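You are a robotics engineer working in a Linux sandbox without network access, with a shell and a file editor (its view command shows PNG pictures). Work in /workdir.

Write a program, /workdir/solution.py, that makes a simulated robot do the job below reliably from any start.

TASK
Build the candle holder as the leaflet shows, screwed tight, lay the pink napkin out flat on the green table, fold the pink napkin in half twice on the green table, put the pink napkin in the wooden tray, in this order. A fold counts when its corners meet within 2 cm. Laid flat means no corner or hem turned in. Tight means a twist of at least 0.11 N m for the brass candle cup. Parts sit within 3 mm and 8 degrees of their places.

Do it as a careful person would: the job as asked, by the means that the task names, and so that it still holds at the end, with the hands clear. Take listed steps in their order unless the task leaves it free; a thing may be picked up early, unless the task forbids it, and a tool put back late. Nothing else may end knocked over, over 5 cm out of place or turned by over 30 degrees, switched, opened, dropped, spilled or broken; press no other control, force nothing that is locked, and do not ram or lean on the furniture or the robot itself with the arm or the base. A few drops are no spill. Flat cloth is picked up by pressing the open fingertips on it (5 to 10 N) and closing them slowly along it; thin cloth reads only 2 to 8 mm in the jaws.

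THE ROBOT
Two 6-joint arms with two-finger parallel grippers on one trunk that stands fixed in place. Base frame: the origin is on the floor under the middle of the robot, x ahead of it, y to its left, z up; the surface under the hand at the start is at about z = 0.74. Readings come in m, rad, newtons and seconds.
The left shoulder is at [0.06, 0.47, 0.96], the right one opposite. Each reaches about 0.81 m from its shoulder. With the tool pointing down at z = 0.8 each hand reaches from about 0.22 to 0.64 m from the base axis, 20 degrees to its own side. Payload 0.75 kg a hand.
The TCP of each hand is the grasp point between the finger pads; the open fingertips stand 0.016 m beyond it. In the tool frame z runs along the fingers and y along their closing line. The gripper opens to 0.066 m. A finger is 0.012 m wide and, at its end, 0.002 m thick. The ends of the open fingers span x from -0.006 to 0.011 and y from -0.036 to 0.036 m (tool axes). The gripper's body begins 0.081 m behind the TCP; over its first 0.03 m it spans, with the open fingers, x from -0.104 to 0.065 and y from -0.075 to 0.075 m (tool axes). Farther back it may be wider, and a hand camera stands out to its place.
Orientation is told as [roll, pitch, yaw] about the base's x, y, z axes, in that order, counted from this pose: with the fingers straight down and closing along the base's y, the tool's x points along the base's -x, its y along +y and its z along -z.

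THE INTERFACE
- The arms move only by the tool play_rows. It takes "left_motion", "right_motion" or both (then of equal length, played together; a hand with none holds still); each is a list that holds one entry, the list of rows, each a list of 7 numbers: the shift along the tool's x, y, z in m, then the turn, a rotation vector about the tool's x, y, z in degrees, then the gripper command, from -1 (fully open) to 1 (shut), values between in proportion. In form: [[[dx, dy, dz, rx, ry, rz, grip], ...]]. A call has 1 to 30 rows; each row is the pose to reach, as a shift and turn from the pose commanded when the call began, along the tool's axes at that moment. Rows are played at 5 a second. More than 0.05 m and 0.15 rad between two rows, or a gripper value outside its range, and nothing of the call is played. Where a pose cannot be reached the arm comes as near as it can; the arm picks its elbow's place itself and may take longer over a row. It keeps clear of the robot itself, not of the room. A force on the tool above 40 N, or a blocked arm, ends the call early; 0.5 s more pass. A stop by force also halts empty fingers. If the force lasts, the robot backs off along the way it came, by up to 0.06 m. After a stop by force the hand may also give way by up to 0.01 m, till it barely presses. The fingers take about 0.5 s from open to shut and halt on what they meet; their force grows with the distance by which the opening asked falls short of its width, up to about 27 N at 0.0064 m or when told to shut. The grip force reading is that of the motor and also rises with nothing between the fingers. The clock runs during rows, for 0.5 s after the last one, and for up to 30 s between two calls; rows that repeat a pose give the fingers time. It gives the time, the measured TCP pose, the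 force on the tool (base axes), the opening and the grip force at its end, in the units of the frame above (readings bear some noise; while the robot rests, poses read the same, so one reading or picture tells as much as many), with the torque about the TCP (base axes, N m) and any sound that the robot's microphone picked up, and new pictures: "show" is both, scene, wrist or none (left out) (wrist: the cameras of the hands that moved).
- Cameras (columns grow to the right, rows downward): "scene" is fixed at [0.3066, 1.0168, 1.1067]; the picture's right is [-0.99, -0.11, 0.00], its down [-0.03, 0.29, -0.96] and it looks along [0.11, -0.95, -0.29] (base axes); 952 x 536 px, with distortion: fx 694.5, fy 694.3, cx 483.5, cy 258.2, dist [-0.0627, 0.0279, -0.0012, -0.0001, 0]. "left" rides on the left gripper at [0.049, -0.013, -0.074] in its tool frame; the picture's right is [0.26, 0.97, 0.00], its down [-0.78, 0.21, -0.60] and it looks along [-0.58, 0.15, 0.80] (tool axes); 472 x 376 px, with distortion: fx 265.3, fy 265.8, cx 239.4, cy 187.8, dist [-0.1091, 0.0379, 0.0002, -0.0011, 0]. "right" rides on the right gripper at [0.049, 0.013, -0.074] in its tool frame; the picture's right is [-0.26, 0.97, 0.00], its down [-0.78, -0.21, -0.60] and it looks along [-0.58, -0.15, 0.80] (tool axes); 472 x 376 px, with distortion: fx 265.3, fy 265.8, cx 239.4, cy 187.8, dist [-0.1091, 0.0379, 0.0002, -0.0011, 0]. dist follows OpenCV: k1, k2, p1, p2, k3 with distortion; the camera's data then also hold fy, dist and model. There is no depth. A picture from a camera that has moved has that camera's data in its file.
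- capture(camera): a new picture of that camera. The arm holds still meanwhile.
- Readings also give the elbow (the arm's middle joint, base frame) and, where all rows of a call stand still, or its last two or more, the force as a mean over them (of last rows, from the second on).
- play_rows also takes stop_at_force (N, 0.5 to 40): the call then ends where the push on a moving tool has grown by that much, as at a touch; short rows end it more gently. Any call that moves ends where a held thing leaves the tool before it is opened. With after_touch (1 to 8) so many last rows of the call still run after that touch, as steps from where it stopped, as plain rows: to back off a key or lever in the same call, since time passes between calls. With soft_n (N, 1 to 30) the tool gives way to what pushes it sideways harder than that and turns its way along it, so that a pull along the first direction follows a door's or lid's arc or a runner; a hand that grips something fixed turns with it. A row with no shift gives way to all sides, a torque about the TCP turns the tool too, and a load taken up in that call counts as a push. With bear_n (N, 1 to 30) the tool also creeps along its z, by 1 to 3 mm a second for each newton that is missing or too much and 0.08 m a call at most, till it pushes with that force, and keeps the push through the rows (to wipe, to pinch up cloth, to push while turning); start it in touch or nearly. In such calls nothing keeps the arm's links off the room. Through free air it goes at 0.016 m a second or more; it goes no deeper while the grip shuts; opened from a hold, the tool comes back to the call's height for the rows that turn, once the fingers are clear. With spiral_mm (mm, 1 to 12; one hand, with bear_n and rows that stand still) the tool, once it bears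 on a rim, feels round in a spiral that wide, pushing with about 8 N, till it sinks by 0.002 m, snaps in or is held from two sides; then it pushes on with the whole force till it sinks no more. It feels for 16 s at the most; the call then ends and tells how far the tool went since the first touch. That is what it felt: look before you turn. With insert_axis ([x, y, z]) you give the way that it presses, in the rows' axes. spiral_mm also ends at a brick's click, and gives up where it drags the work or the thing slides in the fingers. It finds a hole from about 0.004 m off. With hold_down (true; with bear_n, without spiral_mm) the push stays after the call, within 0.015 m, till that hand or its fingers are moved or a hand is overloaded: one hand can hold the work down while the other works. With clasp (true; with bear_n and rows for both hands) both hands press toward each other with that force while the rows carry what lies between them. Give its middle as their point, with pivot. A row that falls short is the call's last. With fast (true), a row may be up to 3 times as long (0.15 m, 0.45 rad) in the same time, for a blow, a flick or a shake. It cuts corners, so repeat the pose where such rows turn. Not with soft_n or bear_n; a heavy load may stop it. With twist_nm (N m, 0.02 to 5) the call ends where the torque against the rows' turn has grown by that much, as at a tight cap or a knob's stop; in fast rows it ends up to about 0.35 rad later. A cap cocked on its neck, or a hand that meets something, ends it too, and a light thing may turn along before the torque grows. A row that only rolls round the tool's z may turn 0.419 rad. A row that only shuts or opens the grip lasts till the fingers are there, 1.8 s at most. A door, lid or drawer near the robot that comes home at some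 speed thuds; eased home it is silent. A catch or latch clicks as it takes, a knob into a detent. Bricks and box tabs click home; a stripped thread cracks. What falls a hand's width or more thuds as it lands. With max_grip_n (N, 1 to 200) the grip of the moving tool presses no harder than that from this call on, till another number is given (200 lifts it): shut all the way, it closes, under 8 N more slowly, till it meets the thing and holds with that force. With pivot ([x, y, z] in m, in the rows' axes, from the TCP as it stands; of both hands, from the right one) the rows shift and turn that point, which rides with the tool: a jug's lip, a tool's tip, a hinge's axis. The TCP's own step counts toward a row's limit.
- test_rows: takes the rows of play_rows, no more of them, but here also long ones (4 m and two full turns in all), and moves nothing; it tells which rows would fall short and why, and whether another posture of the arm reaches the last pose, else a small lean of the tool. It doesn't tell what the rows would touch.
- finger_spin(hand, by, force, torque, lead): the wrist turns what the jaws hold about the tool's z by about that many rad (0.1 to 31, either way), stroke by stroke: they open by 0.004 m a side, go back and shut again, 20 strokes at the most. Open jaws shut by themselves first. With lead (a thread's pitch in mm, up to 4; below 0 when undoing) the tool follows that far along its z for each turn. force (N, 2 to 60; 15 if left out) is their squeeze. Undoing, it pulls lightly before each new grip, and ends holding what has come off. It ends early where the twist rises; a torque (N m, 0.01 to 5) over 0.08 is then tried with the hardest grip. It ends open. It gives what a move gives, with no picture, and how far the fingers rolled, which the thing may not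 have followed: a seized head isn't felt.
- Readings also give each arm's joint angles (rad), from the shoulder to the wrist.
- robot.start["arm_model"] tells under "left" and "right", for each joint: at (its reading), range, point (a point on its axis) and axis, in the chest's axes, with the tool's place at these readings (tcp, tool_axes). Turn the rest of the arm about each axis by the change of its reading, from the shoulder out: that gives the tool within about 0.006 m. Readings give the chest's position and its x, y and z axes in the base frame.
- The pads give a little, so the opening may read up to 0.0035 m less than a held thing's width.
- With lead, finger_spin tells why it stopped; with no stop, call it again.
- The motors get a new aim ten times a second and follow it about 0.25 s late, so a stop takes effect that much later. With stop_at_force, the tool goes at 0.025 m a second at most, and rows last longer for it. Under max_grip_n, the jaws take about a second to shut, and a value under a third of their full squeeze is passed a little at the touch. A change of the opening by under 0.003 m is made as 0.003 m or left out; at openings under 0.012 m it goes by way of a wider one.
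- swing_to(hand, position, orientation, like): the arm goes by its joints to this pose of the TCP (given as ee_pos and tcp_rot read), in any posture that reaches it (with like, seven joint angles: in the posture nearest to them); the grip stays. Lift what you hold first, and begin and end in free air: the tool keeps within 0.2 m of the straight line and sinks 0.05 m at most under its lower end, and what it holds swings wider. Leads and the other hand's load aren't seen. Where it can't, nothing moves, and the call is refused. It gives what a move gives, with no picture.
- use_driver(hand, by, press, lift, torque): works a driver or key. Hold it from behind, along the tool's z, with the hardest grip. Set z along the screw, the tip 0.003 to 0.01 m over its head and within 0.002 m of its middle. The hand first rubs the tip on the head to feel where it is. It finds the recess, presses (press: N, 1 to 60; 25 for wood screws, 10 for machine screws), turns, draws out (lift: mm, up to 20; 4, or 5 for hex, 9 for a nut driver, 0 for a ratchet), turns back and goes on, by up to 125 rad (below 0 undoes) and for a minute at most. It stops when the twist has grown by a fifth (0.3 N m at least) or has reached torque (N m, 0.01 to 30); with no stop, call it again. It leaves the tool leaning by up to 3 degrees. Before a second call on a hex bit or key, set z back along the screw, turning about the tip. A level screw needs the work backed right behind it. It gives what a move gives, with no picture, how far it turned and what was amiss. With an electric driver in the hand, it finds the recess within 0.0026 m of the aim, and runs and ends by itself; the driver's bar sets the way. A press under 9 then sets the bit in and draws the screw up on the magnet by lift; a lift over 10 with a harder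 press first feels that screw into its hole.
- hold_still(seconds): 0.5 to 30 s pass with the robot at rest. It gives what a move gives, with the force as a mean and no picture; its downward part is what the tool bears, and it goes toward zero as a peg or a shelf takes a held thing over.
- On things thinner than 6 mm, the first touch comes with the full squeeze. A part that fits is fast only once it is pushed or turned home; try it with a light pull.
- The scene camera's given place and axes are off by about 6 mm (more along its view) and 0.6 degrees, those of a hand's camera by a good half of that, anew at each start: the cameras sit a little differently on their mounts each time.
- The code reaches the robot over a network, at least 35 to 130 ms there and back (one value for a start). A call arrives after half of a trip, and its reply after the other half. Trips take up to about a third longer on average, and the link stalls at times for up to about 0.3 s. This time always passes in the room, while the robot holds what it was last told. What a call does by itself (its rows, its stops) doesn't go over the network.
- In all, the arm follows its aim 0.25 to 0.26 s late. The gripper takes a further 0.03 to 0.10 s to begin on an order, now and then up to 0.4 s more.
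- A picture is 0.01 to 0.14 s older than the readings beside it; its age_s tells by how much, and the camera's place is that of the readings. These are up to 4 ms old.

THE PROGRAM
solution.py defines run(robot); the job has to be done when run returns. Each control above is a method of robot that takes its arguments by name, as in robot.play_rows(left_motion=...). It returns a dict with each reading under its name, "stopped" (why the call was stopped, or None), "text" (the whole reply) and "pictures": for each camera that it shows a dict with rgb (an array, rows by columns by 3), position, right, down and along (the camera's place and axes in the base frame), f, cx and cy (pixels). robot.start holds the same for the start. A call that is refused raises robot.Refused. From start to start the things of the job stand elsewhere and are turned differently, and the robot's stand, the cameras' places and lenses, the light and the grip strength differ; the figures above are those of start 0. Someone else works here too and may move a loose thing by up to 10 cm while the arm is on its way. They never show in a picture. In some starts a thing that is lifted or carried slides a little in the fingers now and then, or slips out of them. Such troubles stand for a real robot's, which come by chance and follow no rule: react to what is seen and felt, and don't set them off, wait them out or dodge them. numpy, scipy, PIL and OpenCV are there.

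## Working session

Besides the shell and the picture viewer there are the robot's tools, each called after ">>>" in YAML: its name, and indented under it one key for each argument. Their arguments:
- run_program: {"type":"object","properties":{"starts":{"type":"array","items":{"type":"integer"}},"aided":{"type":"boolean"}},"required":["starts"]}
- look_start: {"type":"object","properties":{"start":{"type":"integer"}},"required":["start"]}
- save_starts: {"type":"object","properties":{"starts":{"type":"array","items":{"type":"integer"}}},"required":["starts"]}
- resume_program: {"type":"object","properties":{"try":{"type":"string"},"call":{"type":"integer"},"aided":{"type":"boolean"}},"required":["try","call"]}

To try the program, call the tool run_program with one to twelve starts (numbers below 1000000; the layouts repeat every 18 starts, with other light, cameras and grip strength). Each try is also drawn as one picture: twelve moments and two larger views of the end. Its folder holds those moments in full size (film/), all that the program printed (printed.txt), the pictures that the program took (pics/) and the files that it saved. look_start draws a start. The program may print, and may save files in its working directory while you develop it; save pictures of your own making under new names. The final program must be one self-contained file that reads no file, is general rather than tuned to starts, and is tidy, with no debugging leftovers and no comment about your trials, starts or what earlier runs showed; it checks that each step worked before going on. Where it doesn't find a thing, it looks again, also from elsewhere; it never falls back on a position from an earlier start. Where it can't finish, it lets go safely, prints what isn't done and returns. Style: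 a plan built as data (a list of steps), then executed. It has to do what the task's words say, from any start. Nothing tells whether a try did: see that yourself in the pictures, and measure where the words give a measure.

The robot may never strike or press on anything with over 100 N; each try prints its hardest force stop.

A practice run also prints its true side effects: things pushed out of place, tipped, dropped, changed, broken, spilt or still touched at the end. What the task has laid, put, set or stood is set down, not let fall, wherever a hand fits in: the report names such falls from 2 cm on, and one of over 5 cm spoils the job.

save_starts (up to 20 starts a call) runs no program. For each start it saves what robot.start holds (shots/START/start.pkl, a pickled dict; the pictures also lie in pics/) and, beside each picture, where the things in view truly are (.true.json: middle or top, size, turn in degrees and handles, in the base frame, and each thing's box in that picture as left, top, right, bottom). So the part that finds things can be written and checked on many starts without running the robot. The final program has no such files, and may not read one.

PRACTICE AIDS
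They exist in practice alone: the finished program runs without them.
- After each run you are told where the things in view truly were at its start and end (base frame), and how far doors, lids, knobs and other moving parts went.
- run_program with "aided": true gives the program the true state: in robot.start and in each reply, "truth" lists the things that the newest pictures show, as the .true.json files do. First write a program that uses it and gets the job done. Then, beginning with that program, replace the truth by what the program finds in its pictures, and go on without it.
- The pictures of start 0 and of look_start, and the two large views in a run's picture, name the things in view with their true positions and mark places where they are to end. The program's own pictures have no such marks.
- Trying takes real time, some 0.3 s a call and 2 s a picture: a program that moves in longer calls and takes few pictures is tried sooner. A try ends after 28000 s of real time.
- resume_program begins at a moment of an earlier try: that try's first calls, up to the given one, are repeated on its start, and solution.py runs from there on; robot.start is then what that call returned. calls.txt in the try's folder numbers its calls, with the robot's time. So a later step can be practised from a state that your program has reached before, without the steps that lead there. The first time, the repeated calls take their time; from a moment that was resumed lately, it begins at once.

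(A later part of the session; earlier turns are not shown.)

```bash
cd /workdir; wc -l src/* dev/*.py; cat src/10_geometry.py src/20_robot.py
```

```text
   149 src/10_geometry.py
   375 src/20_robot.py
    73 src/25_planning.py
   240 src/30_calibration.py
    91 src/40_seeing.py
   234 src/50_parts_seeing.py
   436 src/55_holder.py
   120 src/60_napkin_seeing.py
   372 src/65_napkin.py
    58 src/80_plan.py
    67 dev/ba.py
    57 dev/ba2.py
    45 dev/base0.py
    39 dev/c1.py
    28 dev/c2.py
    85 dev/c3.py
     8 dev/camu.py
   227 dev/cl.py
   127 dev/devtools.py
    20 dev/e1.py
    20 dev/e2.py
    58 dev/fake.py
    34 dev/fr.py
     9 dev/g1.py
    15 dev/g10.py
    13 dev/g11.py
    38 dev/g12.py
    12 dev/g13.py
    22 dev/g14.py
    15 dev/g2.py
    14 dev/g3.py
    14 dev/g4.py
    16 dev/g5.py
    11 dev/g6.py
     9 dev/g7.py
     7 dev/g8.py
    13 dev/g9.py
     6 dev/h1.py
    11 dev/h2.py
    11 dev/h3.py
     8 dev/h4.py
    12 dev/h5.py
    19 dev/h6.py
    16 dev/layouts.py
     5 dev/lib.py
     8 dev/m1.py
    16 dev/mont.py
    27 dev/p1.py
    10 dev/p2.py
    22 dev/p3.py
    19 dev/p4.py
     8 dev/p5.py
    10 dev/p6.py
    23 dev/p7.py
     8 dev/p8.py
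    13 dev/pics.py
    16 dev/show.py
    17 dev/t1.py
    13 dev/t10.py
    16 dev/t11.py
     6 dev/t12.py
    23 dev/t13.py
     6 dev/t14.py
    20 dev/t15.py
    13 dev/t16.py
    17 dev/t2.py
     8 dev/t3.py
    23 dev/t4.py
    44 dev/t5.py
    47 dev/t6.py
    48 dev/t7.py
    12 dev/t8.py
    21 dev/t9.py
    24 dev/x1.py
    18 dev/x10.py
    13 dev/x11.py
    17 dev/x2.py
    23 dev/x3.py
    29 dev/x4.py
    43 dev/x5.py
    36 dev/x6.py
    25 dev/x7.py
     5 dev/x8.py
     9 dev/x9.py
     6 dev/y1.py
     5 dev/y2.py
    20 dev/z0.py
    10 dev/z1.py
  4056 total
import dataclasses
import functools
import itertools
import math

import cv2
import numpy as np

TABLE_Z = 0.74          # height of the table top
TIP = 0.016             # the fingertips stand this far beyond the TCP
OPENING = 0.066         # widest gap of the fingers
DOWN = np.diag([-1.0, 1.0, -1.0])
UP = np.array([0.0, 0.0, 1.0])


class Failed(Exception):
    """A step could not be done."""


class Again(Failed):
    """A step went wrong in a way that another try may mend."""


class Undone(Again):
    """What an earlier step did no longer holds."""


# --------------------------------------------------------------------------------------------
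# Geometry
# --------------------------------------------------------------------------------------------

def norm(v):
    return float(np.linalg.norm(v))


def unit(v):
    return np.asarray(v, float) / np.maximum(np.linalg.norm(v, axis=-1, keepdims=True), 1e-12)


def dot(a, b):
    return (a * b).sum(-1)


def turn(vector):
    """Rotation matrix of a rotation vector."""
    return cv2.Rodrigues(np.array(vector, float))[0]


def turn_of(matrix):
    """Rotation vector of a rotation matrix."""
    skew = np.array([matrix[2, 1] - matrix[1, 2], matrix[0, 2] - matrix[2, 0], matrix[1, 0] - matrix[0, 1]]) / 2
    cosine = (np.trace(matrix) - 1) / 2
    if cosine < -0.99:
        return cv2.Rodrigues(np.array(matrix))[0].ravel()
    return unit(skew) * math.atan2(norm(skew), cosine)


def wrap(angle):
    return (angle + math.pi) % (2 * math.pi) - math.pi


def heading(v):
    return math.atan2(v[1], v[0])


def toward(angle):
    return np.array([math.cos(angle), math.sin(angle)])


def across(v):
    """The plane vector turned a quarter turn to the left."""
    return np.array([-v[1], v[0]])


def at(xy, height=0.0):
    """The point at this height over the table."""
    return np.array([xy[0], xy[1], TABLE_Z + height])


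def attitude(yaw, lean=0.0):
    """Tool orientation: fingers down, closing across the heading yaw, their tips leaning out along it."""
    return turn(UP * yaw) @ turn([0, -lean, 0]) @ DOWN


def yaw_of(rot):
    return heading(rot[:2, 1]) - math.pi / 2


def between(a, b, share):
    """The pose a share of the way from pose a to pose b."""
    return a[0] + share * (b[0] - a[0]), turn(share * turn_of(b[1] @ a[1].T)) @ a[1]


def fit_rectangle(points):
    """The smallest rectangle round plane points: its centre, the heading nearest to x of a side, and its sizes."""
    centre, sizes, degrees = cv2.minAreaRect((1000 * points).astype(np.float32))
    quarters = round(degrees / 90)
    return np.array(centre) / 1000, math.radians(degrees - 90 * quarters), np.roll(sizes, quarters) / 1000


class Box:
    """A box, or an array of like boxes: the middle, the axes as columns, and the half sizes along them."""

    def __init__(self, middle, axes, half):
        self.middle, self.axes, self.half = np.array(middle, float), np.array(axes, float), np.array(half, float)

    def gap(self, other):
        """The widest slab that fits between the two boxes; below zero where they overlap."""
        own, others = np.broadcast_arrays(self.axes, other.axes)
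        a, b = np.swapaxes(own, -1, -2), np.swapaxes(others, -1, -2)
        mixed = np.cross(a[..., None, :], b[..., None, :, :]).reshape(*a.shape[:-2], 9, 3)
        normals = np.concatenate([a, b, mixed], -2)
        lengths = np.linalg.norm(normals, axis=-1)
        gaps = (np.abs(normals @ (other.middle - self.middle)[..., None])[..., 0]
                - np.abs(normals @ own) @ self.half - np.abs(normals @ others) @ other.half)
        return np.where(lengths > 1e-3, gaps / np.maximum(lengths, 1e-3), -1).max(-1)


def slab(centre, angle, half, height):
    """A box that stands on the table, with these half sizes along and across a heading."""
    return Box(at(centre, height / 2), turn(UP * angle), (*half, height / 2))


def hand_box(pose):
    """The gripper's body and wrist, with the TCP at this pose or these poses."""
    return Box(pose[0] + pose[1] @ [-0.0195, 0, -0.135], pose[1], [0.0845, 0.075, 0.06])


STAND = Box((-0.1, 0, 0.81), np.eye(3), (0.28, 0.7, 0.03))     # the slab that carries the arms
TABLE = Box((0.6, 0, TABLE_Z - 0.1), np.eye(3), (1.0, 1.0, 0.1))


def raised(pose, height):
    return pose[0] + UP * height, pose[1]


def tipped(tip, rot):
    """The pose that has the fingertips over tip, with their lower edge at its height."""
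    return tip - rot @ [0.003, 0, TIP] + 0.005 * np.abs(rot[..., 2, :1]) * UP, rot


def cheapest(cost, pos, rot, complaint):
    """The pose of least cost."""
    best = np.argmin(cost)
    if not np.isfinite(cost[best]):
        raise Failed(complaint)
    return pos[best], rot[best]


# --------------------------------------------------------------------------------------------
# Arms and cameras
# --------------------------------------------------------------------------------------------

class Arm:
    """One arm: its kinematics, the errors of its readings, and its last state."""

    JOINTS = [0, 1, 3, 4, 5, 6]
    UPPER_ARM = 0.306
    FOREARM = 0.3
    HAND = 0.2          # from the wrist to the TCP
    REACH = 0.588       # from the shoulder to the wrist, a little short of a stretched elbow
    SAG = np.array([0, 0.04, 0.023, 0.035, 0.05, 0])                    # rad a joint gives per metre of the hand's lever
    GIVE = np.array([0.007, 0.0038, 0.0029, 0.012, 0.012, 0])           # rad a joint gives per N m
    STICK = np.array([0.0042, 0.0098, 0.0078, 0.001, 0.001, 0.003])     # rad a joint trails its command, for friction

    def __init__(self, name, start):
        model = start["arm_model"][name]
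        self.name = name
        self.side = 1 if name == "left" else -1
        self.base = np.array(start["chest position"])
        self.axes = np.array([unit(model["axis"][j]) for j in self.JOINTS])
        self.points = np.array(model["point"])[self.JOINTS]
        self.zero = np.array(model["at"])[self.JOINTS]
        self.limits = np.array(model["range"])[self.JOINTS]
        self.tcp = np.array(model["tcp"])
        left, _, right = np.linalg.svd(np.array(model["tool_axes"]).T)
        self.tool = left @ right
        self.shoulder = self.base + self.points[1]
        self.offsets = np.zeros(6)      # true joint angles less their readings
        self.shift = np.zeros(3)        # what the whole arm stands off its told place
        self.mount = np.zeros(6)        # the camera's shift on its mount and its turn about the fingertips
        self.table = np.zeros(3)        # the table's colour in the camera
        self.lead = np.zeros(6)         # how far each joint's command is ahead of it
        self.load = np.zeros(6)         # and how much farther, to press the tool down
        self.aim = np.zeros(6)          # the joint angles that the last row was meant to reach
        self.read(start)
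        self.grip = grip_for(self.width)
        self.resync()

    def chain(self, q):
        """Joint axes, points on them, and the tool's position and orientation at these angles."""
        rot, pos, axes, points = np.eye(3), self.base, [], []
        for axis, point, angle in zip(self.axes, self.points, q - self.zero):
            axes.append(rot @ axis)
            points.append(rot @ point + pos)
            rot = rot @ turn(axis * angle)
            pos = points[-1] - rot @ point
        return np.array(axes), np.array(points), rot @ self.tcp + pos, rot @ self.tool

    def solve(self, pos, rot, q):
        """Joint angles near q that put the tool at this pose, or as near to it as they get."""
        for _ in range(40):
            axes, points, now_pos, now_rot = self.chain(q)
            miss = np.r_[pos - now_pos, turn_of(rot @ now_rot.T)]
            if np.abs(miss).max() < 2e-6:
                break
            jacobian = np.c_[np.cross(axes, now_pos - points), axes].T
            step = np.linalg.solve(jacobian.T @ jacobian + 1e-5 * np.eye(6), jacobian.T @ miss)
            q = q + step * min(1.0, 0.3 / max(np.abs(step).max(), 1e-9))
            q[2] = max(q[2], self.limits[2, 0] + 0.1)
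        return q

    def read(self, reply):
        roll, pitch, yaw = reply[self.name + "_tcp_rot"]
        rot = turn([0, 0, yaw]) @ turn([0, pitch, 0]) @ turn([roll, 0, 0]) @ DOWN
        self.reading = (np.array(reply[self.name + "_ee_pos"]), rot)
        self.q = self.solve(*self.reading, np.array(reply[self.name + "_joint angles"])[self.JOINTS])
        self.width = reply[self.name + "_width"]
        self.force = np.array(reply.get(self.name + "_mean force", reply[self.name + "_force"]))
        self.torque = np.array(reply[self.name + "_torque"])

    def sag(self, q):
        axes, points, tcp, tool = self.chain(q)
        return self.SAG * np.cross(axes, tcp - 0.09 * tool[:, 2] - points)[:, 2]

    def resync(self):
        """Reckon the commanded orientation, along whose axes rows are told, from the reading."""
        self.commanded = self.chain(self.q + self.sag(self.q))[3]

    @property
    def pose(self):
        """Where the tool truly is."""
        pos, rot = self.chain(self.q + self.offsets)[2:]
        return pos + self.shift, rot

    @property
    def pos(self):
        return self.pose[0]

    @property
    def rot(self):
        return self.pose[1]

    @property
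    def tip(self):
        pos, rot = self.pose
        return pos + TIP * rot[:, 2]

    def forearm(self, wrist):
        """The elbow's axis and the forearm's direction, with the wrist at this place or these places."""
        line = wrist - self.shoulder - self.shift
        far = np.linalg.norm(line, axis=-1, keepdims=True)
        hinge = unit(np.cross(UP, line))
        bend = np.arccos(np.clip((self.FOREARM ** 2 + far ** 2 - self.UPPER_ARM ** 2) / (2 * self.FOREARM * far), -1, 1))
        return hinge, (np.cos(bend) * line + np.sin(bend) * np.cross(hinge, line)) / far

    def wrist(self, pos, rot):
        """The wrist's place, the forearm's roll and the wrist's pitch and roll, for a pose or for poses."""
        closing, pointing = rot[..., 1], rot[..., 2]
        place = pos - self.HAND * pointing
        hinge, forearm = self.forearm(place)
        axis = np.cross(forearm, pointing)
        angles = [np.arctan2(dot(np.cross(hinge, axis), forearm), dot(hinge, axis)),
                  np.arctan2(np.linalg.norm(axis, axis=-1), dot(forearm, pointing)),
                  np.arctan2(dot(np.cross(axis, closing), pointing), dot(axis, closing))]
        return np.concatenate([place, np.stack(angles, -1)], -1)

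    def pose_of(self, wrist):
        """The pose that belongs to a wrist's place and angles."""
        hinge, forearm = self.forearm(wrist[:3])
        axis = turn(forearm * wrist[3]) @ hinge
        pointing = turn(axis * wrist[4]) @ forearm
        closing = turn(pointing * wrist[5]) @ axis
        return wrist[:3] + self.HAND * pointing, np.stack([np.cross(closing, pointing), closing, pointing], 1)

    def glide(self, a, b, share):
        """The pose a share of the way from a to b, with the wrist on a straight line and its joints turning evenly."""
        return self.pose_of((1 - share) * self.wrist(*a) + share * self.wrist(*b))

    def reaches(self, pos, rot):
        """Whether a pose is in reach and clear of the stand, with the wrist neither straight nor near a stop."""
        wrist = self.wrist(pos, rot)
        far = np.linalg.norm(wrist[..., :3] - self.shoulder - self.shift, axis=-1)
        clear = ((pos[..., 0] > 0.225) | (pos[..., 2] > 0.9)) & (hand_box((pos, rot)).gap(STAND) > 0)
        return (clear & (far > 0.22) & (far < self.REACH) & (np.abs(wrist[..., 3]) < 1.45)
                & (wrist[..., 4] > 0.3) & (wrist[..., 4] < 2.0) & (np.abs(wrist[..., 5]) < 2.9))

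    def follows(self, *path):
        """Whether every pose along these straight legs is in reach, with no wrist roll past its stop."""
        poses = [between(a, b, share) for a, b in zip(path, path[1:]) for share in np.linspace(0, 1, 7)]
        return (all(self.reaches(*pose) for pose in poses)
                and np.abs(np.diff([self.wrist(*pose)[5] for pose in poses])).max() < 2)

    def bearing(self, xy):
        return heading(np.asarray(xy)[:2] - self.shoulder[:2])

    def leaning(self, tip, yaw, most=0.8):
        """The most upright pose that puts the fingertips at tip with this yaw, or None."""
        for lean in np.arange(0, most + 0.001, 0.025):
            rot = attitude(yaw, lean)
            if self.reaches(tip - TIP * rot[:, 2], rot):
                return tip - TIP * rot[:, 2], rot
        return None

    def reaching(self, tip, rot, most=1.25):
        """The pose with the fingertips at tip that is tilted least from rot, outward, to be in reach; or None."""
        hinge = np.r_[-across(toward(self.bearing(tip))), 0]
        for tilt in np.arange(0, most + 0.001, 0.025):
            tilted = turn(hinge * tilt) @ rot
            if self.reaches(tip - TIP * tilted[:, 2], tilted):
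                return tip - TIP * tilted[:, 2], tilted
        return None

    def rows(self, poses, grips, presses):
        """The rows that lead through these true poses with these downward forces.

        Each joint is led by what its friction holds back and by what it gives under the force. Rows count
        from the last command, which the readings give away only while the tool presses on nothing.
        """
        q, lead, rows = self.aim if self.load.any() else self.q, self.lead, []
        start = self.chain(q + self.sag(q) + lead + self.load)[2:]
        turned_at = q + self.load
        for pose, grip, press in zip(poses, grips, presses):
            q = self.solve(pose[0] - self.shift, pose[1], q + self.offsets) - self.offsets
            axes, points, tcp, tool = self.chain(q)
            self.load = -press * self.GIVE * np.cross(axes, tcp + TIP * tool[:, 2] - points)[:, 2]
            moves = np.abs(q + self.load - turned_at) > 0.0012
            lead = np.where(moves, self.STICK * np.sign(q + self.load - turned_at), lead)
            turned_at = np.where(moves, q + self.load, turned_at)
            pos, rot = self.chain(q + self.sag(q) + lead + self.load)[2:]
            shift = self.commanded.T @ (pos - start[0])
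            swing = self.commanded.T @ turn_of(rot @ start[1].T)
            rows.append([*shift, *np.degrees(swing), grip])
        self.aim, self.lead = q, lead
        return rows


def halved(rows):
    """The arms' rows, with one more put in wherever a step would be too long."""
    table = np.array(list(rows.values()))
    steps = np.diff(table[..., :6], axis=1, prepend=0)
    long = ((np.linalg.norm(steps[..., :3], axis=2) > 0.049) | (np.linalg.norm(steps[..., 3:], axis=2) > 8.4)).any(0)
    middles = table - np.pad(steps, ((0, 0), (0, 0), (0, 1))) / 2
    return dict(zip(rows, np.insert(table, np.flatnonzero(long), middles[:, long], axis=1)))


def grip_for(width):
    """The gripper command for this gap."""
    return float(np.clip(1 - 2 * width / OPENING, -1, 1))


class View:
    """A picture with its camera. The place of a hand's camera follows that arm's calibration."""

    def __init__(self, picture, arm=None):
        self.rgb = np.ascontiguousarray(picture["rgb"])
        self.size = np.array(self.rgb.shape[1::-1])
        self.matrix = np.array([[picture["f"], 0, picture["cx"]],
                                [0, picture.get("fy", picture["f"]), picture["cy"]], [0, 0, 1.0]])
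        self.dist = np.array(picture.get("dist", np.zeros(5)), float)
        left, _, right = np.linalg.svd(np.stack([picture[k] for k in ("right", "down", "along")], 1))
        self.told = (np.array(picture["position"], float), left @ right)
        self.arm = arm
        if arm:
            self.joints = arm.chain(arm.q)
            self.width = arm.width
        self.place()

    def free(self):
        """The pixels that the fingers leave free."""
        return ~finger_mask(self, 4)

    def tint(self):
        """The log colours, less those of the table."""
        return log_colour(self.rgb) - self.arm.table

    def placed(self, offsets, mount):
        """The camera's pose, given these errors of the joints and of its mount."""
        axes, points, tcp, tool = self.joints
        tip, twist = tcp + TIP * tool[:, 2], turn(tool @ mount[3:])
        pos, rot = tip + twist @ (self.told[0] - tip) + tool @ mount[:3], twist @ self.told[1]
        for j in range(5, -1, -1):
            swing = turn(axes[j] * offsets[j])
            pos, rot = points[j] + swing @ (pos - points[j]), swing @ rot
        return pos + self.arm.shift, rot

    def place(self):
        arm = self.arm
        self.pos, self.rot = self.placed(arm.offsets, arm.mount) if arm else self.told

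    def project(self, points):
        """Pixels of base-frame points; far outside the picture for what the camera cannot see."""
        local = (np.asarray(points, float) - self.pos) @ self.rot
        flat = local[..., :2] / np.maximum(local[..., 2:], 1e-6)
        x, y = flat[..., 0], flat[..., 1]
        r2 = np.minimum(x * x + y * y, 4.0)
        k1, k2, p1, p2, k3 = self.dist
        gain = 1 + r2 * (k1 + r2 * (k2 + r2 * k3))
        u = x * gain + 2 * p1 * x * y + p2 * (r2 + 2 * x * x)
        v = y * gain + p1 * (r2 + 2 * y * y) + 2 * p2 * x * y
        pixels = np.stack([u, v], -1) * np.diag(self.matrix)[:2] + self.matrix[:2, 2]
        return np.where(r2[..., None] < 4.0, pixels, -1e4)

    def local_rays(self, pixels):
        pixels = np.asarray(pixels, float)
        flat = cv2.undistortPoints(pixels.reshape(-1, 1, 2), self.matrix, self.dist)[:, 0]
        rays = np.c_[flat, np.ones(len(flat))]
        return (rays / np.linalg.norm(rays, axis=1, keepdims=True)).reshape(*pixels.shape[:-1], 3)

    def rays(self, pixels):
        return self.local_rays(pixels) @ self.rot.T

    def ground(self, pixels, height=0.0):
        """Where the rays of these pixels meet the level at this height over the table."""
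        rays = self.rays(pixels)
        return self.pos + rays * ((TABLE_Z + height - self.pos[2]) / np.minimum(rays[..., 2:], -1e-3))

    def sample(self, image, points):
        """Values of an image of this view at the pixels of a 2-D array of points."""
        pixels = self.project(points).astype(np.float32)
        return cv2.remap(image, pixels[..., 0], pixels[..., 1], cv2.INTER_LINEAR)


class Body:
    """The robot's two arms, moved in true base-frame poses."""

    def __init__(self, robot):
        self.robot = robot
        self.left, self.right = self.arms = [Arm(name, robot.start) for name in ("left", "right")]
        self.reply = robot.start

    def take(self, reply):
        self.reply = reply
        for arm in self.arms:
            arm.read(reply)
        return reply

    def view(self, arm=None):
        """A new picture from an arm's camera, or from the scene camera."""
        name = arm.name if arm else "scene"
        return View(self.robot.capture(camera=name)["pictures"][name], arm)

    def play(self, rows, **options):
        """Play rows, given for each arm; tells why the call was stopped, or None."""
        motions = {arm.name + "_motion": [np.array(own, float).tolist()] for arm, own in rows.items()}
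        stopped = self.take(self.robot.play_rows(**motions, **options))["stopped"]
        for arm, own in rows.items():
            swing = np.radians(own[-1][3:6])
            arm.grip = own[-1][6]
            arm.commanded = arm.commanded @ turn(swing)
            if stopped:
                arm.lead, arm.load = np.zeros(6), np.zeros(6)
                if norm(swing) > 0.02:
                    arm.resync()
        return stopped

    def follow(self, poses, grip=None, press=0.0, **options):
        """Move arms together through their poses, one a row. Grip and press are numbers, or lists by row."""
        total = len(next(iter(poses.values())))
        size = math.ceil(total / math.ceil(total / 24))
        for first in range(0, total, size):
            part = slice(first, first + size)
            rows = {arm: arm.rows(own[part], np.resize(arm.grip if grip is None else grip, total)[part],
                                  np.resize(press, total)[part]) for arm, own in poses.items()}
            stopped = self.play(halved(rows), **options)
            if stopped:
                return stopped
            for arm in poses:
                if not arm.load.any():
                    arm.lead = np.clip(arm.aim + arm.lead - arm.q, -arm.STICK, arm.STICK)
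        return None

    def move(self, paths, speed=0.2, rest=0, **options):
        """Move arms together along straight legs through their lists of poses, equal in number."""
        poses = {arm: [] for arm in paths}
        last = {arm: arm.pose for arm in paths}
        for leg in zip(*paths.values()):
            goal = dict(zip(paths, leg))
            count = max(max(norm(goal[arm][0] - last[arm][0]) * 5 / speed,
                            norm(turn_of(goal[arm][1] @ last[arm][1].T)) / 0.11) for arm in paths)
            count = max(1, math.ceil(count))
            for arm in paths:
                poses[arm] += [between(last[arm], goal[arm], (k + 1) / count) for k in range(count)]
            last = goal
        return self.follow({arm: own + own[-1:] * rest for arm, own in poses.items()}, **options)

    def travel(self, goals, speed=0.25, **options):
        """Move arms through free air to their poses, however far their wrists have to turn."""
        starts = {arm: arm.pose for arm in goals}
        shares = np.linspace(0, 1, 9)
        paths = {arm: [arm.glide(starts[arm], goals[arm], share) for share in shares] for arm in goals}
        step = max(max(norm(b[0] - a[0]) * 5 / speed, norm(turn_of(b[1] @ a[1].T)) / 0.135)
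                   for path in paths.values() for a, b in zip(path, path[1:]))
        count = max(1, math.ceil(8 * step))
        return self.follow({arm: [arm.glide(starts[arm], goals[arm], (k + 1) / count) for k in range(count)]
                            for arm in goals}, **options)

    def go(self, arm, *path, **options):
        return self.move({arm: path}, **options)

    def still(self, arms, grips, **options):
        """Rows that only work the fingers."""
        return self.play({arm: [[0, 0, 0, 0, 0, 0, grip] for grip in grips] for arm in arms}, **options)

    def roll(self, arm, angle, step=0.4, grip=None, **options):
        """Turn only the last joint, by this much a row."""
        count = math.ceil(abs(angle) / step)
        arm.aim = arm.aim - np.r_[np.zeros(5), angle]
        grip = arm.grip if grip is None else grip
        return self.play({arm: [[0, 0, 0, 0, 0, math.degrees(angle) * (k + 1) / count, grip] for k in range(count)]}, **options)

    def settle(self, goals, within=0.001, tries=4):
        """Bring arms to their poses against the friction of their joints."""
        for _ in range(tries):
            off = {arm: [pose] for arm, pose in goals.items()
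                   if norm(pose[0] - arm.pos) > within or norm(turn_of(pose[1] @ arm.rot.T)) > 12 * within}
            if not off:
                return True
            self.move(off, speed=0.1)
        return False
```

```bash
cd /workdir; cat src/25_planning.py src/30_calibration.py src/40_seeing.py
```

```text
# --------------------------------------------------------------------------------------------
# Planning how the hands hold cloth
# --------------------------------------------------------------------------------------------

LEANS = np.arange(-1.2, 1.21, 0.1)
LEANED = np.array([attitude(0, lean) for lean in LEANS])


class Station:
    """A place for the fingertips, with their closing line level along a heading or tilted toward it.

    The hand is free to lean about that line, and to tilt by up to slack more or less.
    """

    def __init__(self, tip, closing, tilt=0.0, slack=0.0):
        self.tip, self.closing, self.tilt, self.slack = np.array(tip, float), closing, tilt, slack

    def choices(self, arm, flip, obstacles):
        """Costs, positions and orientations of the poses open to an arm, with its hand either way round."""
        tilts = np.arange(-self.slack, self.slack + 0.01, 0.15)
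        tilts -= tilts[np.abs(tilts).argmin()]
        hinge = np.r_[-across(toward(self.closing)), 0]
        leaned = turn(UP * (self.closing + flip * math.pi / 2)) @ LEANED
        rot = (np.array([turn(hinge * (self.tilt + tilt)) for tilt in tilts])[:, None] @ leaned).reshape(-1, 3, 3)
        pos = tipped(self.tip, rot)[0]
        cost = np.add.outer(1.5 * tilts ** 2, LEANS ** 2).ravel() + 0.03 * arm.wrist(pos, rot)[:, 5] ** 2
        good = np.flatnonzero(arm.reaches(pos, rot))
        for box in obstacles:
            good = good[hand_box((pos[good], rot[good])).gap(box) > 0.005]
        return cost[good], pos[good], rot[good]


def cheapest_apart(choices):
    """The cost and the poses of the cheapest pick, one for each arm, that keeps the hands apart; or None."""
    if min(len(own[0]) for own in choices) == 0:
        return None
    costs = choices[0][0] if len(choices) == 1 else np.add.outer(choices[0][0], choices[1][0])
    order = np.argsort(costs, None)
    for first in range(0, len(order), 300):
        picks = np.unravel_index(order[first:first + 300], costs.shape)
        poses = [(own[1][pick], own[2][pick]) for own, pick in zip(choices, picks)]
        apart = np.flatnonzero(hand_box(poses[0]).gap(hand_box(poses[1])) > 0.02) if len(poses) == 2 else [0]
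        if len(apart):
            return costs.flat[order[first + apart[0]]], [(pos[apart[0]], rot[apart[0]]) for pos, rot in poses]
    return None


def plan_hands(stations, obstacles):
    """Poses for a list of {arm: Station}: their cost and a list of {arm: pose}, or infinity and None."""
    arms, best = list(stations[0]), (math.inf, None)
    choices = functools.cache(lambda k, arm, flip: stations[k][arm].choices(arm, flip, obstacles))
    for flips in itertools.product((1, -1), repeat=len(arms)):
        options = ([choices(k, *key) for key in zip(arms, flips)] for k in range(len(stations)))
        picks = list(itertools.takewhile(bool, map(cheapest_apart, options)))
        if len(picks) < len(stations):
            continue
        rolls = [[arm.wrist(*pose)[5] for arm, pose in zip(arms, poses)] for _, poses in picks]
        cost = np.mean([cost for cost, _ in picks])
        if np.abs(np.diff(rolls, axis=0)).max(initial=0) < 2 and cost < best[0]:
            best = cost, [dict(zip(arms, poses)) for _, poses in picks]
    return best


def in_line(arms, middle, line, span, height, closing, tilt=0.0, slack=0.0):
    """Stations for both hands, a span apart on a line that runs from the right hand to the left."""
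    return {arm: Station(at(middle + line * arm.side * span / 2, height), closing, tilt, slack) for arm in arms}


def legs(poses):
    """A list of {arm: pose} as {arm: list of poses}."""
    return {arm: [own[arm] for own in poses] for arm in poses[0]}


# --------------------------------------------------------------------------------------------
# Calibration: the errors of the joint readings and camera mounts, from views of the room
# --------------------------------------------------------------------------------------------

# Edges of the end of an open finger, in tool axes: its back, its end and its inner side.
FINGER_EDGES = np.array([[[0.0105, 0.0412, 0.004], [0.0077, 0.0374, TIP]],
                         [[0.0077, 0.033, TIP], [-0.0016, 0.033, TIP]],
                         [[-0.0016, 0.033, TIP], [-0.0088, 0.035, -0.004]]])


def pick(image, pixels):
    """Values of an image at a 2-D array of fractional pixels."""
    pixels = np.asarray(pixels, np.float32)
    return cv2.remap(image, pixels[..., 0], pixels[..., 1], cv2.INTER_LINEAR, borderMode=cv2.BORDER_REPLICATE)


def find_edges(image, pixels, normals, reach):
    """How far along each normal the image rises most steeply, and by how much it rises there."""
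    steps = np.arange(-reach, reach + 0.01, 0.25)
    line = pixels[:, None] + normals[:, None] * steps[:, None]
    rise = np.maximum(pick(image, line + normals[:, None]) - pick(image, line - normals[:, None]), 0)
    near = np.abs(steps - steps[rise.argmax(1)][:, None]) <= 1.5
    weight = near * np.maximum(rise - rise.max(1, keepdims=True) / 2, 0) + 1e-9
    return (weight * steps).sum(1) / weight.sum(1), rise.max(1)


def fit_mount(views):
    """The camera's shift on its mount, from where the open fingertips stand in these views."""
    view = views[0]
    image = np.percentile([v.rgb.max(2) for v in views], 75, axis=0).astype(np.float32)
    tcp, tool = view.joints[2:]
    share = np.linspace(0.2, 0.8, 9)[:, None]
    edges = np.array([(a + share * (b - a)) * [1, side, 1] for side in (-1, 1) for a, b in FINGER_EDGES])
    view.pos, view.rot = view.told

    def outline(shift):
        return view.project(tcp + (edges - shift) @ tool.T)

    along = np.diff(outline(np.zeros(3))[:, [0, -1]], axis=1)[:, 0]
    normals = np.repeat([unit(across(d)) * side for d, side in zip(along, [-1] * 3 + [1] * 3)], 9, axis=0)
    soft = np.log(cv2.GaussianBlur(image, (0, 0), 1) + 10)

    def contrast(shift):
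        pixels = outline(shift).reshape(1, -1, 2)
        return (pick(soft, pixels + 3 * normals) - pick(soft, pixels - 3 * normals)).mean()

    grid = np.arange(-0.012, 0.012, 0.001)
    shift = max((np.array([x, y, z]) for x in grid for y in grid for z in (-0.005, 0, 0.005)), key=contrast)
    for reach in (6, 4, 3, 2, 2):
        pixels = outline(shift).reshape(-1, 2)
        miss = find_edges(image, pixels, normals, reach)[0]
        slope = np.array([((outline(shift + d).reshape(-1, 2) - pixels) * normals).sum(1) for d in np.eye(3) * 1e-4]).T
        weight = 1 / np.sqrt(1 + (3 * miss / reach) ** 2)
        shift = shift + 1e-4 * np.linalg.lstsq(slope * weight[:, None], miss * weight, rcond=None)[0]
    view.place()
    return shift


def finger_mask(view, margin=2):
    """The pixels that the fingers cover."""
    tcp, tool = view.joints[2:]
    mask = np.zeros(view.rgb.shape[:2], np.uint8)
    for side in (-1, 1):
        tip = (FINGER_EDGES.reshape(-1, 3) - [0, (OPENING - view.width) / 2, 0]) * [1, side, 1] - view.arm.mount[:3]
        local = (tcp + tip @ tool.T - view.told[0]) @ view.told[1]
        pixels = cv2.projectPoints(local, np.zeros(3), np.zeros(3), view.matrix, view.dist)[0][:, 0]
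        ends = [pixels[a] + 600 * unit(pixels[a] - pixels[b]) for a, b in ((0, 1), (5, 4))]
        outline = np.r_[[ends[0]], pixels, [ends[1]], [ends[0] + ends[1] - pixels[2]]]
        cv2.fillPoly(mask, [np.round(outline).astype(np.int32)], 1)
    return cv2.dilate(mask, np.ones((2 * margin + 1,) * 2, np.uint8)) > 0


def find_features(view):
    """Rays (camera axes) and descriptors of the distinct spots in a view."""
    grey = cv2.resize(cv2.cvtColor(view.rgb, cv2.COLOR_RGB2GRAY), None, fx=2, fy=2, interpolation=cv2.INTER_CUBIC)
    free = cv2.resize((~finger_mask(view, 8)).astype(np.uint8), None, fx=2, fy=2)
    spots, looks = cv2.SIFT_create(contrastThreshold=0.015).detectAndCompute(grey, free)
    keep = [k for k, spot in enumerate(spots) if spot.size > 3.5]
    if len(keep) < 10:
        return np.zeros((0, 3)), np.zeros((0, 128), np.float32)
    pixels = (np.array([spots[k].pt for k in keep]) + 0.25) / 2 - 0.5
    return view.local_rays(pixels), np.sqrt(looks[keep] / looks[keep].sum(1, keepdims=True))


def match_features(view_a, found_a, view_b, found_b):
    """Index pairs of features that look alike and can be the same spot on or over the table."""
    if min(len(found_a[0]), len(found_b[0])) < 10:
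        return []
    alike = found_a[1] @ found_b[1].T
    a, b = np.arange(len(alike)), alike.argmax(1)
    gaps = np.sqrt(np.maximum(2 - 2 * np.partition(alike, -2, axis=1)[:, -2:], 0))
    keep = (alike.argmax(0)[b] == a) & (gaps[:, 1] < 0.78 * gaps[:, 0])
    a, b = a[keep], b[keep]
    rays_a, rays_b = found_a[0][a] @ view_a.rot.T, found_b[0][b] @ view_b.rot.T
    keep = np.zeros(len(a), bool)
    for z in TABLE_Z + np.arange(-0.01, 0.26, 0.02):
        far_a, far_b = (z - view_a.pos[2]) / rays_a[:, 2], (z - view_b.pos[2]) / rays_b[:, 2]
        apart = view_a.pos + far_a[:, None] * rays_a - view_b.pos - far_b[:, None] * rays_b
        keep |= (far_a > 0) & (far_b > 0) & (far_a < 0.8) & (np.linalg.norm(apart, axis=1) < 0.04 + 0.06 * far_a)
    a, b = a[keep], b[keep]
    if len(a) < 10:
        return []
    flat_a, flat_b = (found[0][k, :2] / found[0][k, 2:] for found, k in ((found_a, a), (found_b, b)))
    agree = cv2.findEssentialMat(flat_a, flat_b, np.eye(3), cv2.RANSAC, 0.999, 0.003)[1]
    if agree is None or agree.sum() < 10:
        return []
    return list(zip(a[agree[:, 0] > 0], b[agree[:, 0] > 0]))


def find_tracks(views):
    """Spots seen in three views or more, each as a list of (view number, ray in camera axes)."""
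    found = [find_features(view) for view in views]
    parent = {}

    def root(node):
        while parent.setdefault(node, node) != node:
            node = parent[node]
        return node

    for i in range(len(views)):
        for j in range(i):
            for a, b in match_features(views[i], found[i], views[j], found[j]):
                parent[root((i, a))] = root((j, b))
    groups = {}
    for node in list(parent):
        groups.setdefault(root(node), []).append(node)
    return [[(i, found[i][0][k]) for i, k in group] for group in groups.values()
            if len({i for i, _ in group}) == len(group) >= 3]


def cross_matrices(v):
    return np.cross(np.eye(3), v[:, None, :])


def adjust(views, tracks, arms):
    """Bundle adjustment of the arms' joint offsets and camera mounts.

    Each view may also lie a little off by itself, for the play in the gears. Returns the
    spots, the share of sightings that fit, and how unsure each arm's worst offset still is.
    """
    count = len(views)
    seen_in = np.array([i for track in tracks for i, _ in track])
    spot_of = np.array([k for k, track in enumerate(tracks) for _ in track])
    rays = np.array([ray for track in tracks for _, ray in track])
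    focal = views[0].matrix[0, 0]
    own = [slice(12 * arms.index(view.arm), 12 * arms.index(view.arm) + 12) for view in views]
    play = [slice(12 * len(arms) + 6 * i, 12 * len(arms) + 6 * i + 6) for i in range(count)]
    spread = np.r_[np.tile([0.04, 0.012, 0.012, 0.06, 0.04, 0.05] + [0.0003] * 3 + [0.004] * 3, len(arms)),
                   np.tile([0.0005] * 3 + [0.0018] * 3, count)]
    expected = np.r_[np.concatenate([np.r_[np.zeros(6), arm.mount[:3], np.zeros(3)] for arm in arms]), np.zeros(6 * count)]
    x, weight = expected.copy(), np.ones(len(rays))

    def summed(values, index, size):
        total = np.zeros((size, *values.shape[1:]))
        np.add.at(total, index, values)
        return total

    for step in range(14):
        places, turns, slope = np.zeros((count, 3)), np.zeros((count, 3, 3)), np.zeros((count, 6, len(x)))
        for i, view in enumerate(views):
            pos, rot = view.placed(*x[own[i]].reshape(2, 6))
            axes, points, tcp, tool = view.joints
            hinges = np.r_[points, np.tile(tcp + TIP * tool[:, 2], (3, 1))]
            twists = np.c_[np.cross(np.r_[axes, tool.T], pos - hinges), np.r_[axes, tool.T]].T
            places[i], turns[i] = pos + x[play[i]][:3], turn(x[play[i]][3:]) @ rot
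            slope[i, :, own[i]] = np.c_[twists[:, :6], np.eye(6, 3) @ tool, twists[:, 6:]]
            slope[i, :, play[i]] = np.eye(6)
        slope = slope.reshape(6 * count, -1)
        sight = np.einsum("nij,nj->ni", turns[seen_in], rays)
        sideways = np.eye(3) - sight[:, :, None] * sight[:, None, :]
        far = np.ones(len(rays))
        for _ in range(2):
            scaled = sideways * (weight / far ** 2)[:, None, None]
            pull = summed(np.einsum("nij,nj->ni", scaled, places[seen_in]), spot_of, len(tracks))
            spots = np.linalg.solve(summed(scaled, spot_of, len(tracks)) + 1e-7 * np.eye(3), pull[..., None])[..., 0]
            line = spots[spot_of] - places[seen_in]
            far = np.maximum(np.linalg.norm(line, axis=1), 0.05)
        line = line / far[:, None]
        miss = (line - sight) * focal
        error = np.linalg.norm(miss, axis=1)
        weight = 1 / (1 + (error / max(0.5, 8 * 0.6 ** step)) ** 2)
        by_spot = (np.eye(3) - line[:, :, None] * line[:, None, :]) * (focal / far)[:, None, None]
        by_view = np.concatenate([-by_spot, cross_matrices(sight) * focal], 2)
        trust = 4 * weight[:, None, None]
        view_t, spot_t = trust * by_view.transpose(0, 2, 1), trust * by_spot.transpose(0, 2, 1)
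        link = np.zeros((count, 6, len(tracks), 3))
        link[seen_in, :, spot_of, :] = view_t @ by_spot
        give = np.linalg.inv(summed(spot_t @ by_spot, spot_of, len(tracks)) + np.eye(3))
        passed = np.einsum("aitj,tjk->aitk", link, give).reshape(6 * count, -1)
        stiff = -passed @ link.reshape(6 * count, -1).T
        for i, block in enumerate(summed(view_t @ by_view, seen_in, count)):
            stiff[6 * i:6 * i + 6, 6 * i:6 * i + 6] += block
        push = (summed(view_t @ miss[..., None], seen_in, count).ravel()
                - passed @ summed(spot_t @ miss[..., None], spot_of, len(tracks)).ravel())
        stiff = slope.T @ stiff @ slope + np.diag(spread ** -2)
        x = x - np.linalg.solve(stiff, slope.T @ push + (x - expected) / spread ** 2)
    unsure = np.sqrt(np.diag(np.linalg.inv(stiff)))
    for k, arm in enumerate(arms):
        arm.offsets, arm.mount = x[12 * k:12 * k + 12].reshape(2, 6)
    for view in views:
        view.place()
    good = summed((error > 1.0).astype(float), spot_of, len(tracks)) == 0
    return spots[good], float((error < 1.0).mean()), [unsure[12 * k + 1:12 * k + 6].max() for k in range(len(arms))]


# Poses for the first look round: x, y (mirrored for the right hand), height, yaw and lean.
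SURVEY = [((0.28, 0.27, 0.30, 0.0, 0.0), (0.28, 0.27, 0.30, -0.2, 0.0)),
          ((0.30, 0.47, 0.27, -0.5, 0.0), (0.36, 0.42, 0.27, -1.0, 0.0)),
          ((0.46, 0.46, 0.20, -1.2, 0.0), (0.48, 0.33, 0.20, -1.3, 0.0)),
          ((0.45, 0.30, 0.17, -0.3, 0.35), None),
          ((0.42, 0.10, 0.17, 0.7, 0.0), None),
          ((0.40, 0.00, 0.18, -0.5, 0.45), None),
          ((0.33, 0.15, 0.23, -0.7, 0.0), None),
          ((0.32, 0.36, 0.26, 0.1, 0.0), (0.33, 0.12, 0.23, -0.7, 0.0)),
          (None, (0.40, 0.00, 0.18, -0.5, 0.45)),
          (None, (0.40, -0.05, 0.20, -0.9, 0.6)),
          (None, (0.40, 0.10, 0.18, 0.1, 0.0))]


def park_pose(arm):
    return at((0.30, 0.42 * arm.side), 0.27), attitude(-0.2 * arm.side)


def calibrate(body):
    """Look round with both hands and find the errors of their readings. Returns the views and spots."""
    views = []
    for stops in SURVEY:
        goals = {arm: [(at((stop[0], stop[1] * arm.side), stop[2]), attitude(stop[3] * arm.side, stop[4]))]
                 for arm, stop in zip(body.arms, stops) if stop}
        body.move(goals, grip=-1, rest=2)
        views += [body.view(arm) for arm in goals]
    body.move({arm: [park_pose(arm)] for arm in body.arms})
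    for arm in body.arms:
        own = [view for view in views if view.arm is arm]
        arm.mount[:3] = fit_mount(own)
        arm.table = table_colour(own)
    spots, share, unsure = adjust(views, find_tracks(views), body.arms)
    return views, spots, share, unsure


# --------------------------------------------------------------------------------------------
# Seeing: colours, and the table top from above
# --------------------------------------------------------------------------------------------

def log_colour(rgb):
    """Red over green, blue over green and brightness, as logarithms."""
    logs = np.log(cv2.GaussianBlur(rgb.astype(np.float32), (0, 0), 0.6) + 4)
    return np.stack([logs[..., 0] - logs[..., 1], logs[..., 2] - logs[..., 1], logs.mean(2)], -1)


def table_colour(views):
    """The log colour of the green table, as the camera of these views renders it."""
    modes = []
    for view in views:
        colours = log_colour(view.rgb)[view.free]
        colours = colours[(colours[:, :2].sum(1) < -0.04) & (colours[:, 2] > np.percentile(colours[:, 2], 30))]
        if len(colours) > 5000:
            counts, reds, blues = np.histogram2d(colours[:, 0], colours[:, 1], 100, [[-0.5, 0.5]] * 2)
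            i, j = np.unravel_index(cv2.GaussianBlur(counts, (0, 0), 1.5).argmax(), counts.shape)
            near = np.linalg.norm(colours[:, :2] - [reds[i] + 0.005, blues[j] + 0.005], axis=1) < 0.04
            modes.append(np.median(colours[near], 0))
    if not modes:
        raise Failed("the green table is not in view")
    return np.median(modes, 0).astype(np.float32)


def near_colour(tint, first, last, within):
    """Which pixels lie within this distance of the stretch of hues from first to last."""
    line = np.subtract(last, first)
    share = np.clip((tint[..., :2] - first) @ line / max(line @ line, 1e-9), 0, 1)
    return np.linalg.norm(tint[..., :2] - first - share[..., None] * line, axis=-1) < within


def is_table(tint):
    return near_colour(tint, (0, 0), (0.02, 0), 0.07) & (tint[..., 2] > -0.9)


def is_pink(tint):
    return near_colour(tint, (0.38, 0.16), (0.5, 0.19), 0.065)


def is_cloth(tint):
    return near_colour(tint, (0.15, 0.07), (0.52, 0.19), 0.075) & (tint[..., 0] > 0.095) & (tint[..., 2] > -1.2)


def disc(radius):
    return cv2.getStructuringElement(cv2.MORPH_ELLIPSE, (2 * radius + 1,) * 2)


def grown(mask, radius):
    """The mask grown by this many pixels, or shrunk if they are below zero."""
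    return (cv2.dilate if radius > 0 else cv2.erode)(mask.astype(np.uint8), disc(abs(radius))) > 0


class Map:
    """A square of a level over the table as seen from above; rows run along x and columns along y."""

    def __init__(self, views, centre, half, height=0.001, step=0.001):
        self.step, self.origin = step, np.asarray(centre)[:2] - half
        count = round(2 * half / step)
        self.xy = self.origin + step * np.stack(np.mgrid[:count, :count], -1)
        points = np.dstack([self.xy, np.full((count, count), TABLE_Z + height)])
        self.tints = np.array([view.sample(view.tint, points) for view in views])
        self.seen = np.array([view.sample(view.free.astype(np.float32), points) > 0.99 for view in views])
        sharpness = np.array([(view.pos[2] - TABLE_Z) / np.linalg.norm(points - view.pos, axis=-1) ** 3 for view in views])
        self.best = (sharpness * self.seen).argmax(0)
        self.tint = np.take_along_axis(self.tints, self.best[None, ..., None], 0)[0]
        self.known = self.seen.any(0)

    def anywhere(self, test):
        """The pixels that pass a colour test in at least one view."""
        return np.any([test(tint) & seen for tint, seen in zip(self.tints, self.seen)], 0)

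    def read(self, image, xy):
        """Values of an image of this map at an array of places."""
        pixels = (np.asarray(xy) - self.origin)[..., ::-1] / self.step
        values = pick(np.asarray(image, np.float32), pixels.reshape(1, -1, 2))
        return values.reshape(pixels.shape[:-1] + np.shape(image)[2:])

    def outline(self, mask):
        """The places along the rim of the mask's largest patch, counterclockwise, one step apart."""
        contours = cv2.findContours(mask.astype(np.uint8), cv2.RETR_EXTERNAL, cv2.CHAIN_APPROX_NONE)[0]
        rim = self.origin + self.step * max(contours, key=cv2.contourArea)[:, 0, ::-1]
        if cv2.contourArea(rim.astype(np.float32), True) < 0:
            rim = rim[::-1]
        rim = sum(np.roll(rim, k, 0) for k in range(-2, 3)) / 5
        rim = np.r_[rim, rim[:1]]
        way = np.r_[0, np.cumsum(np.linalg.norm(np.diff(rim, axis=0), axis=1))]
        return np.stack([np.interp(np.arange(0, way[-1], self.step), way, rim[:, k]) for k in (0, 1)], 1)
```

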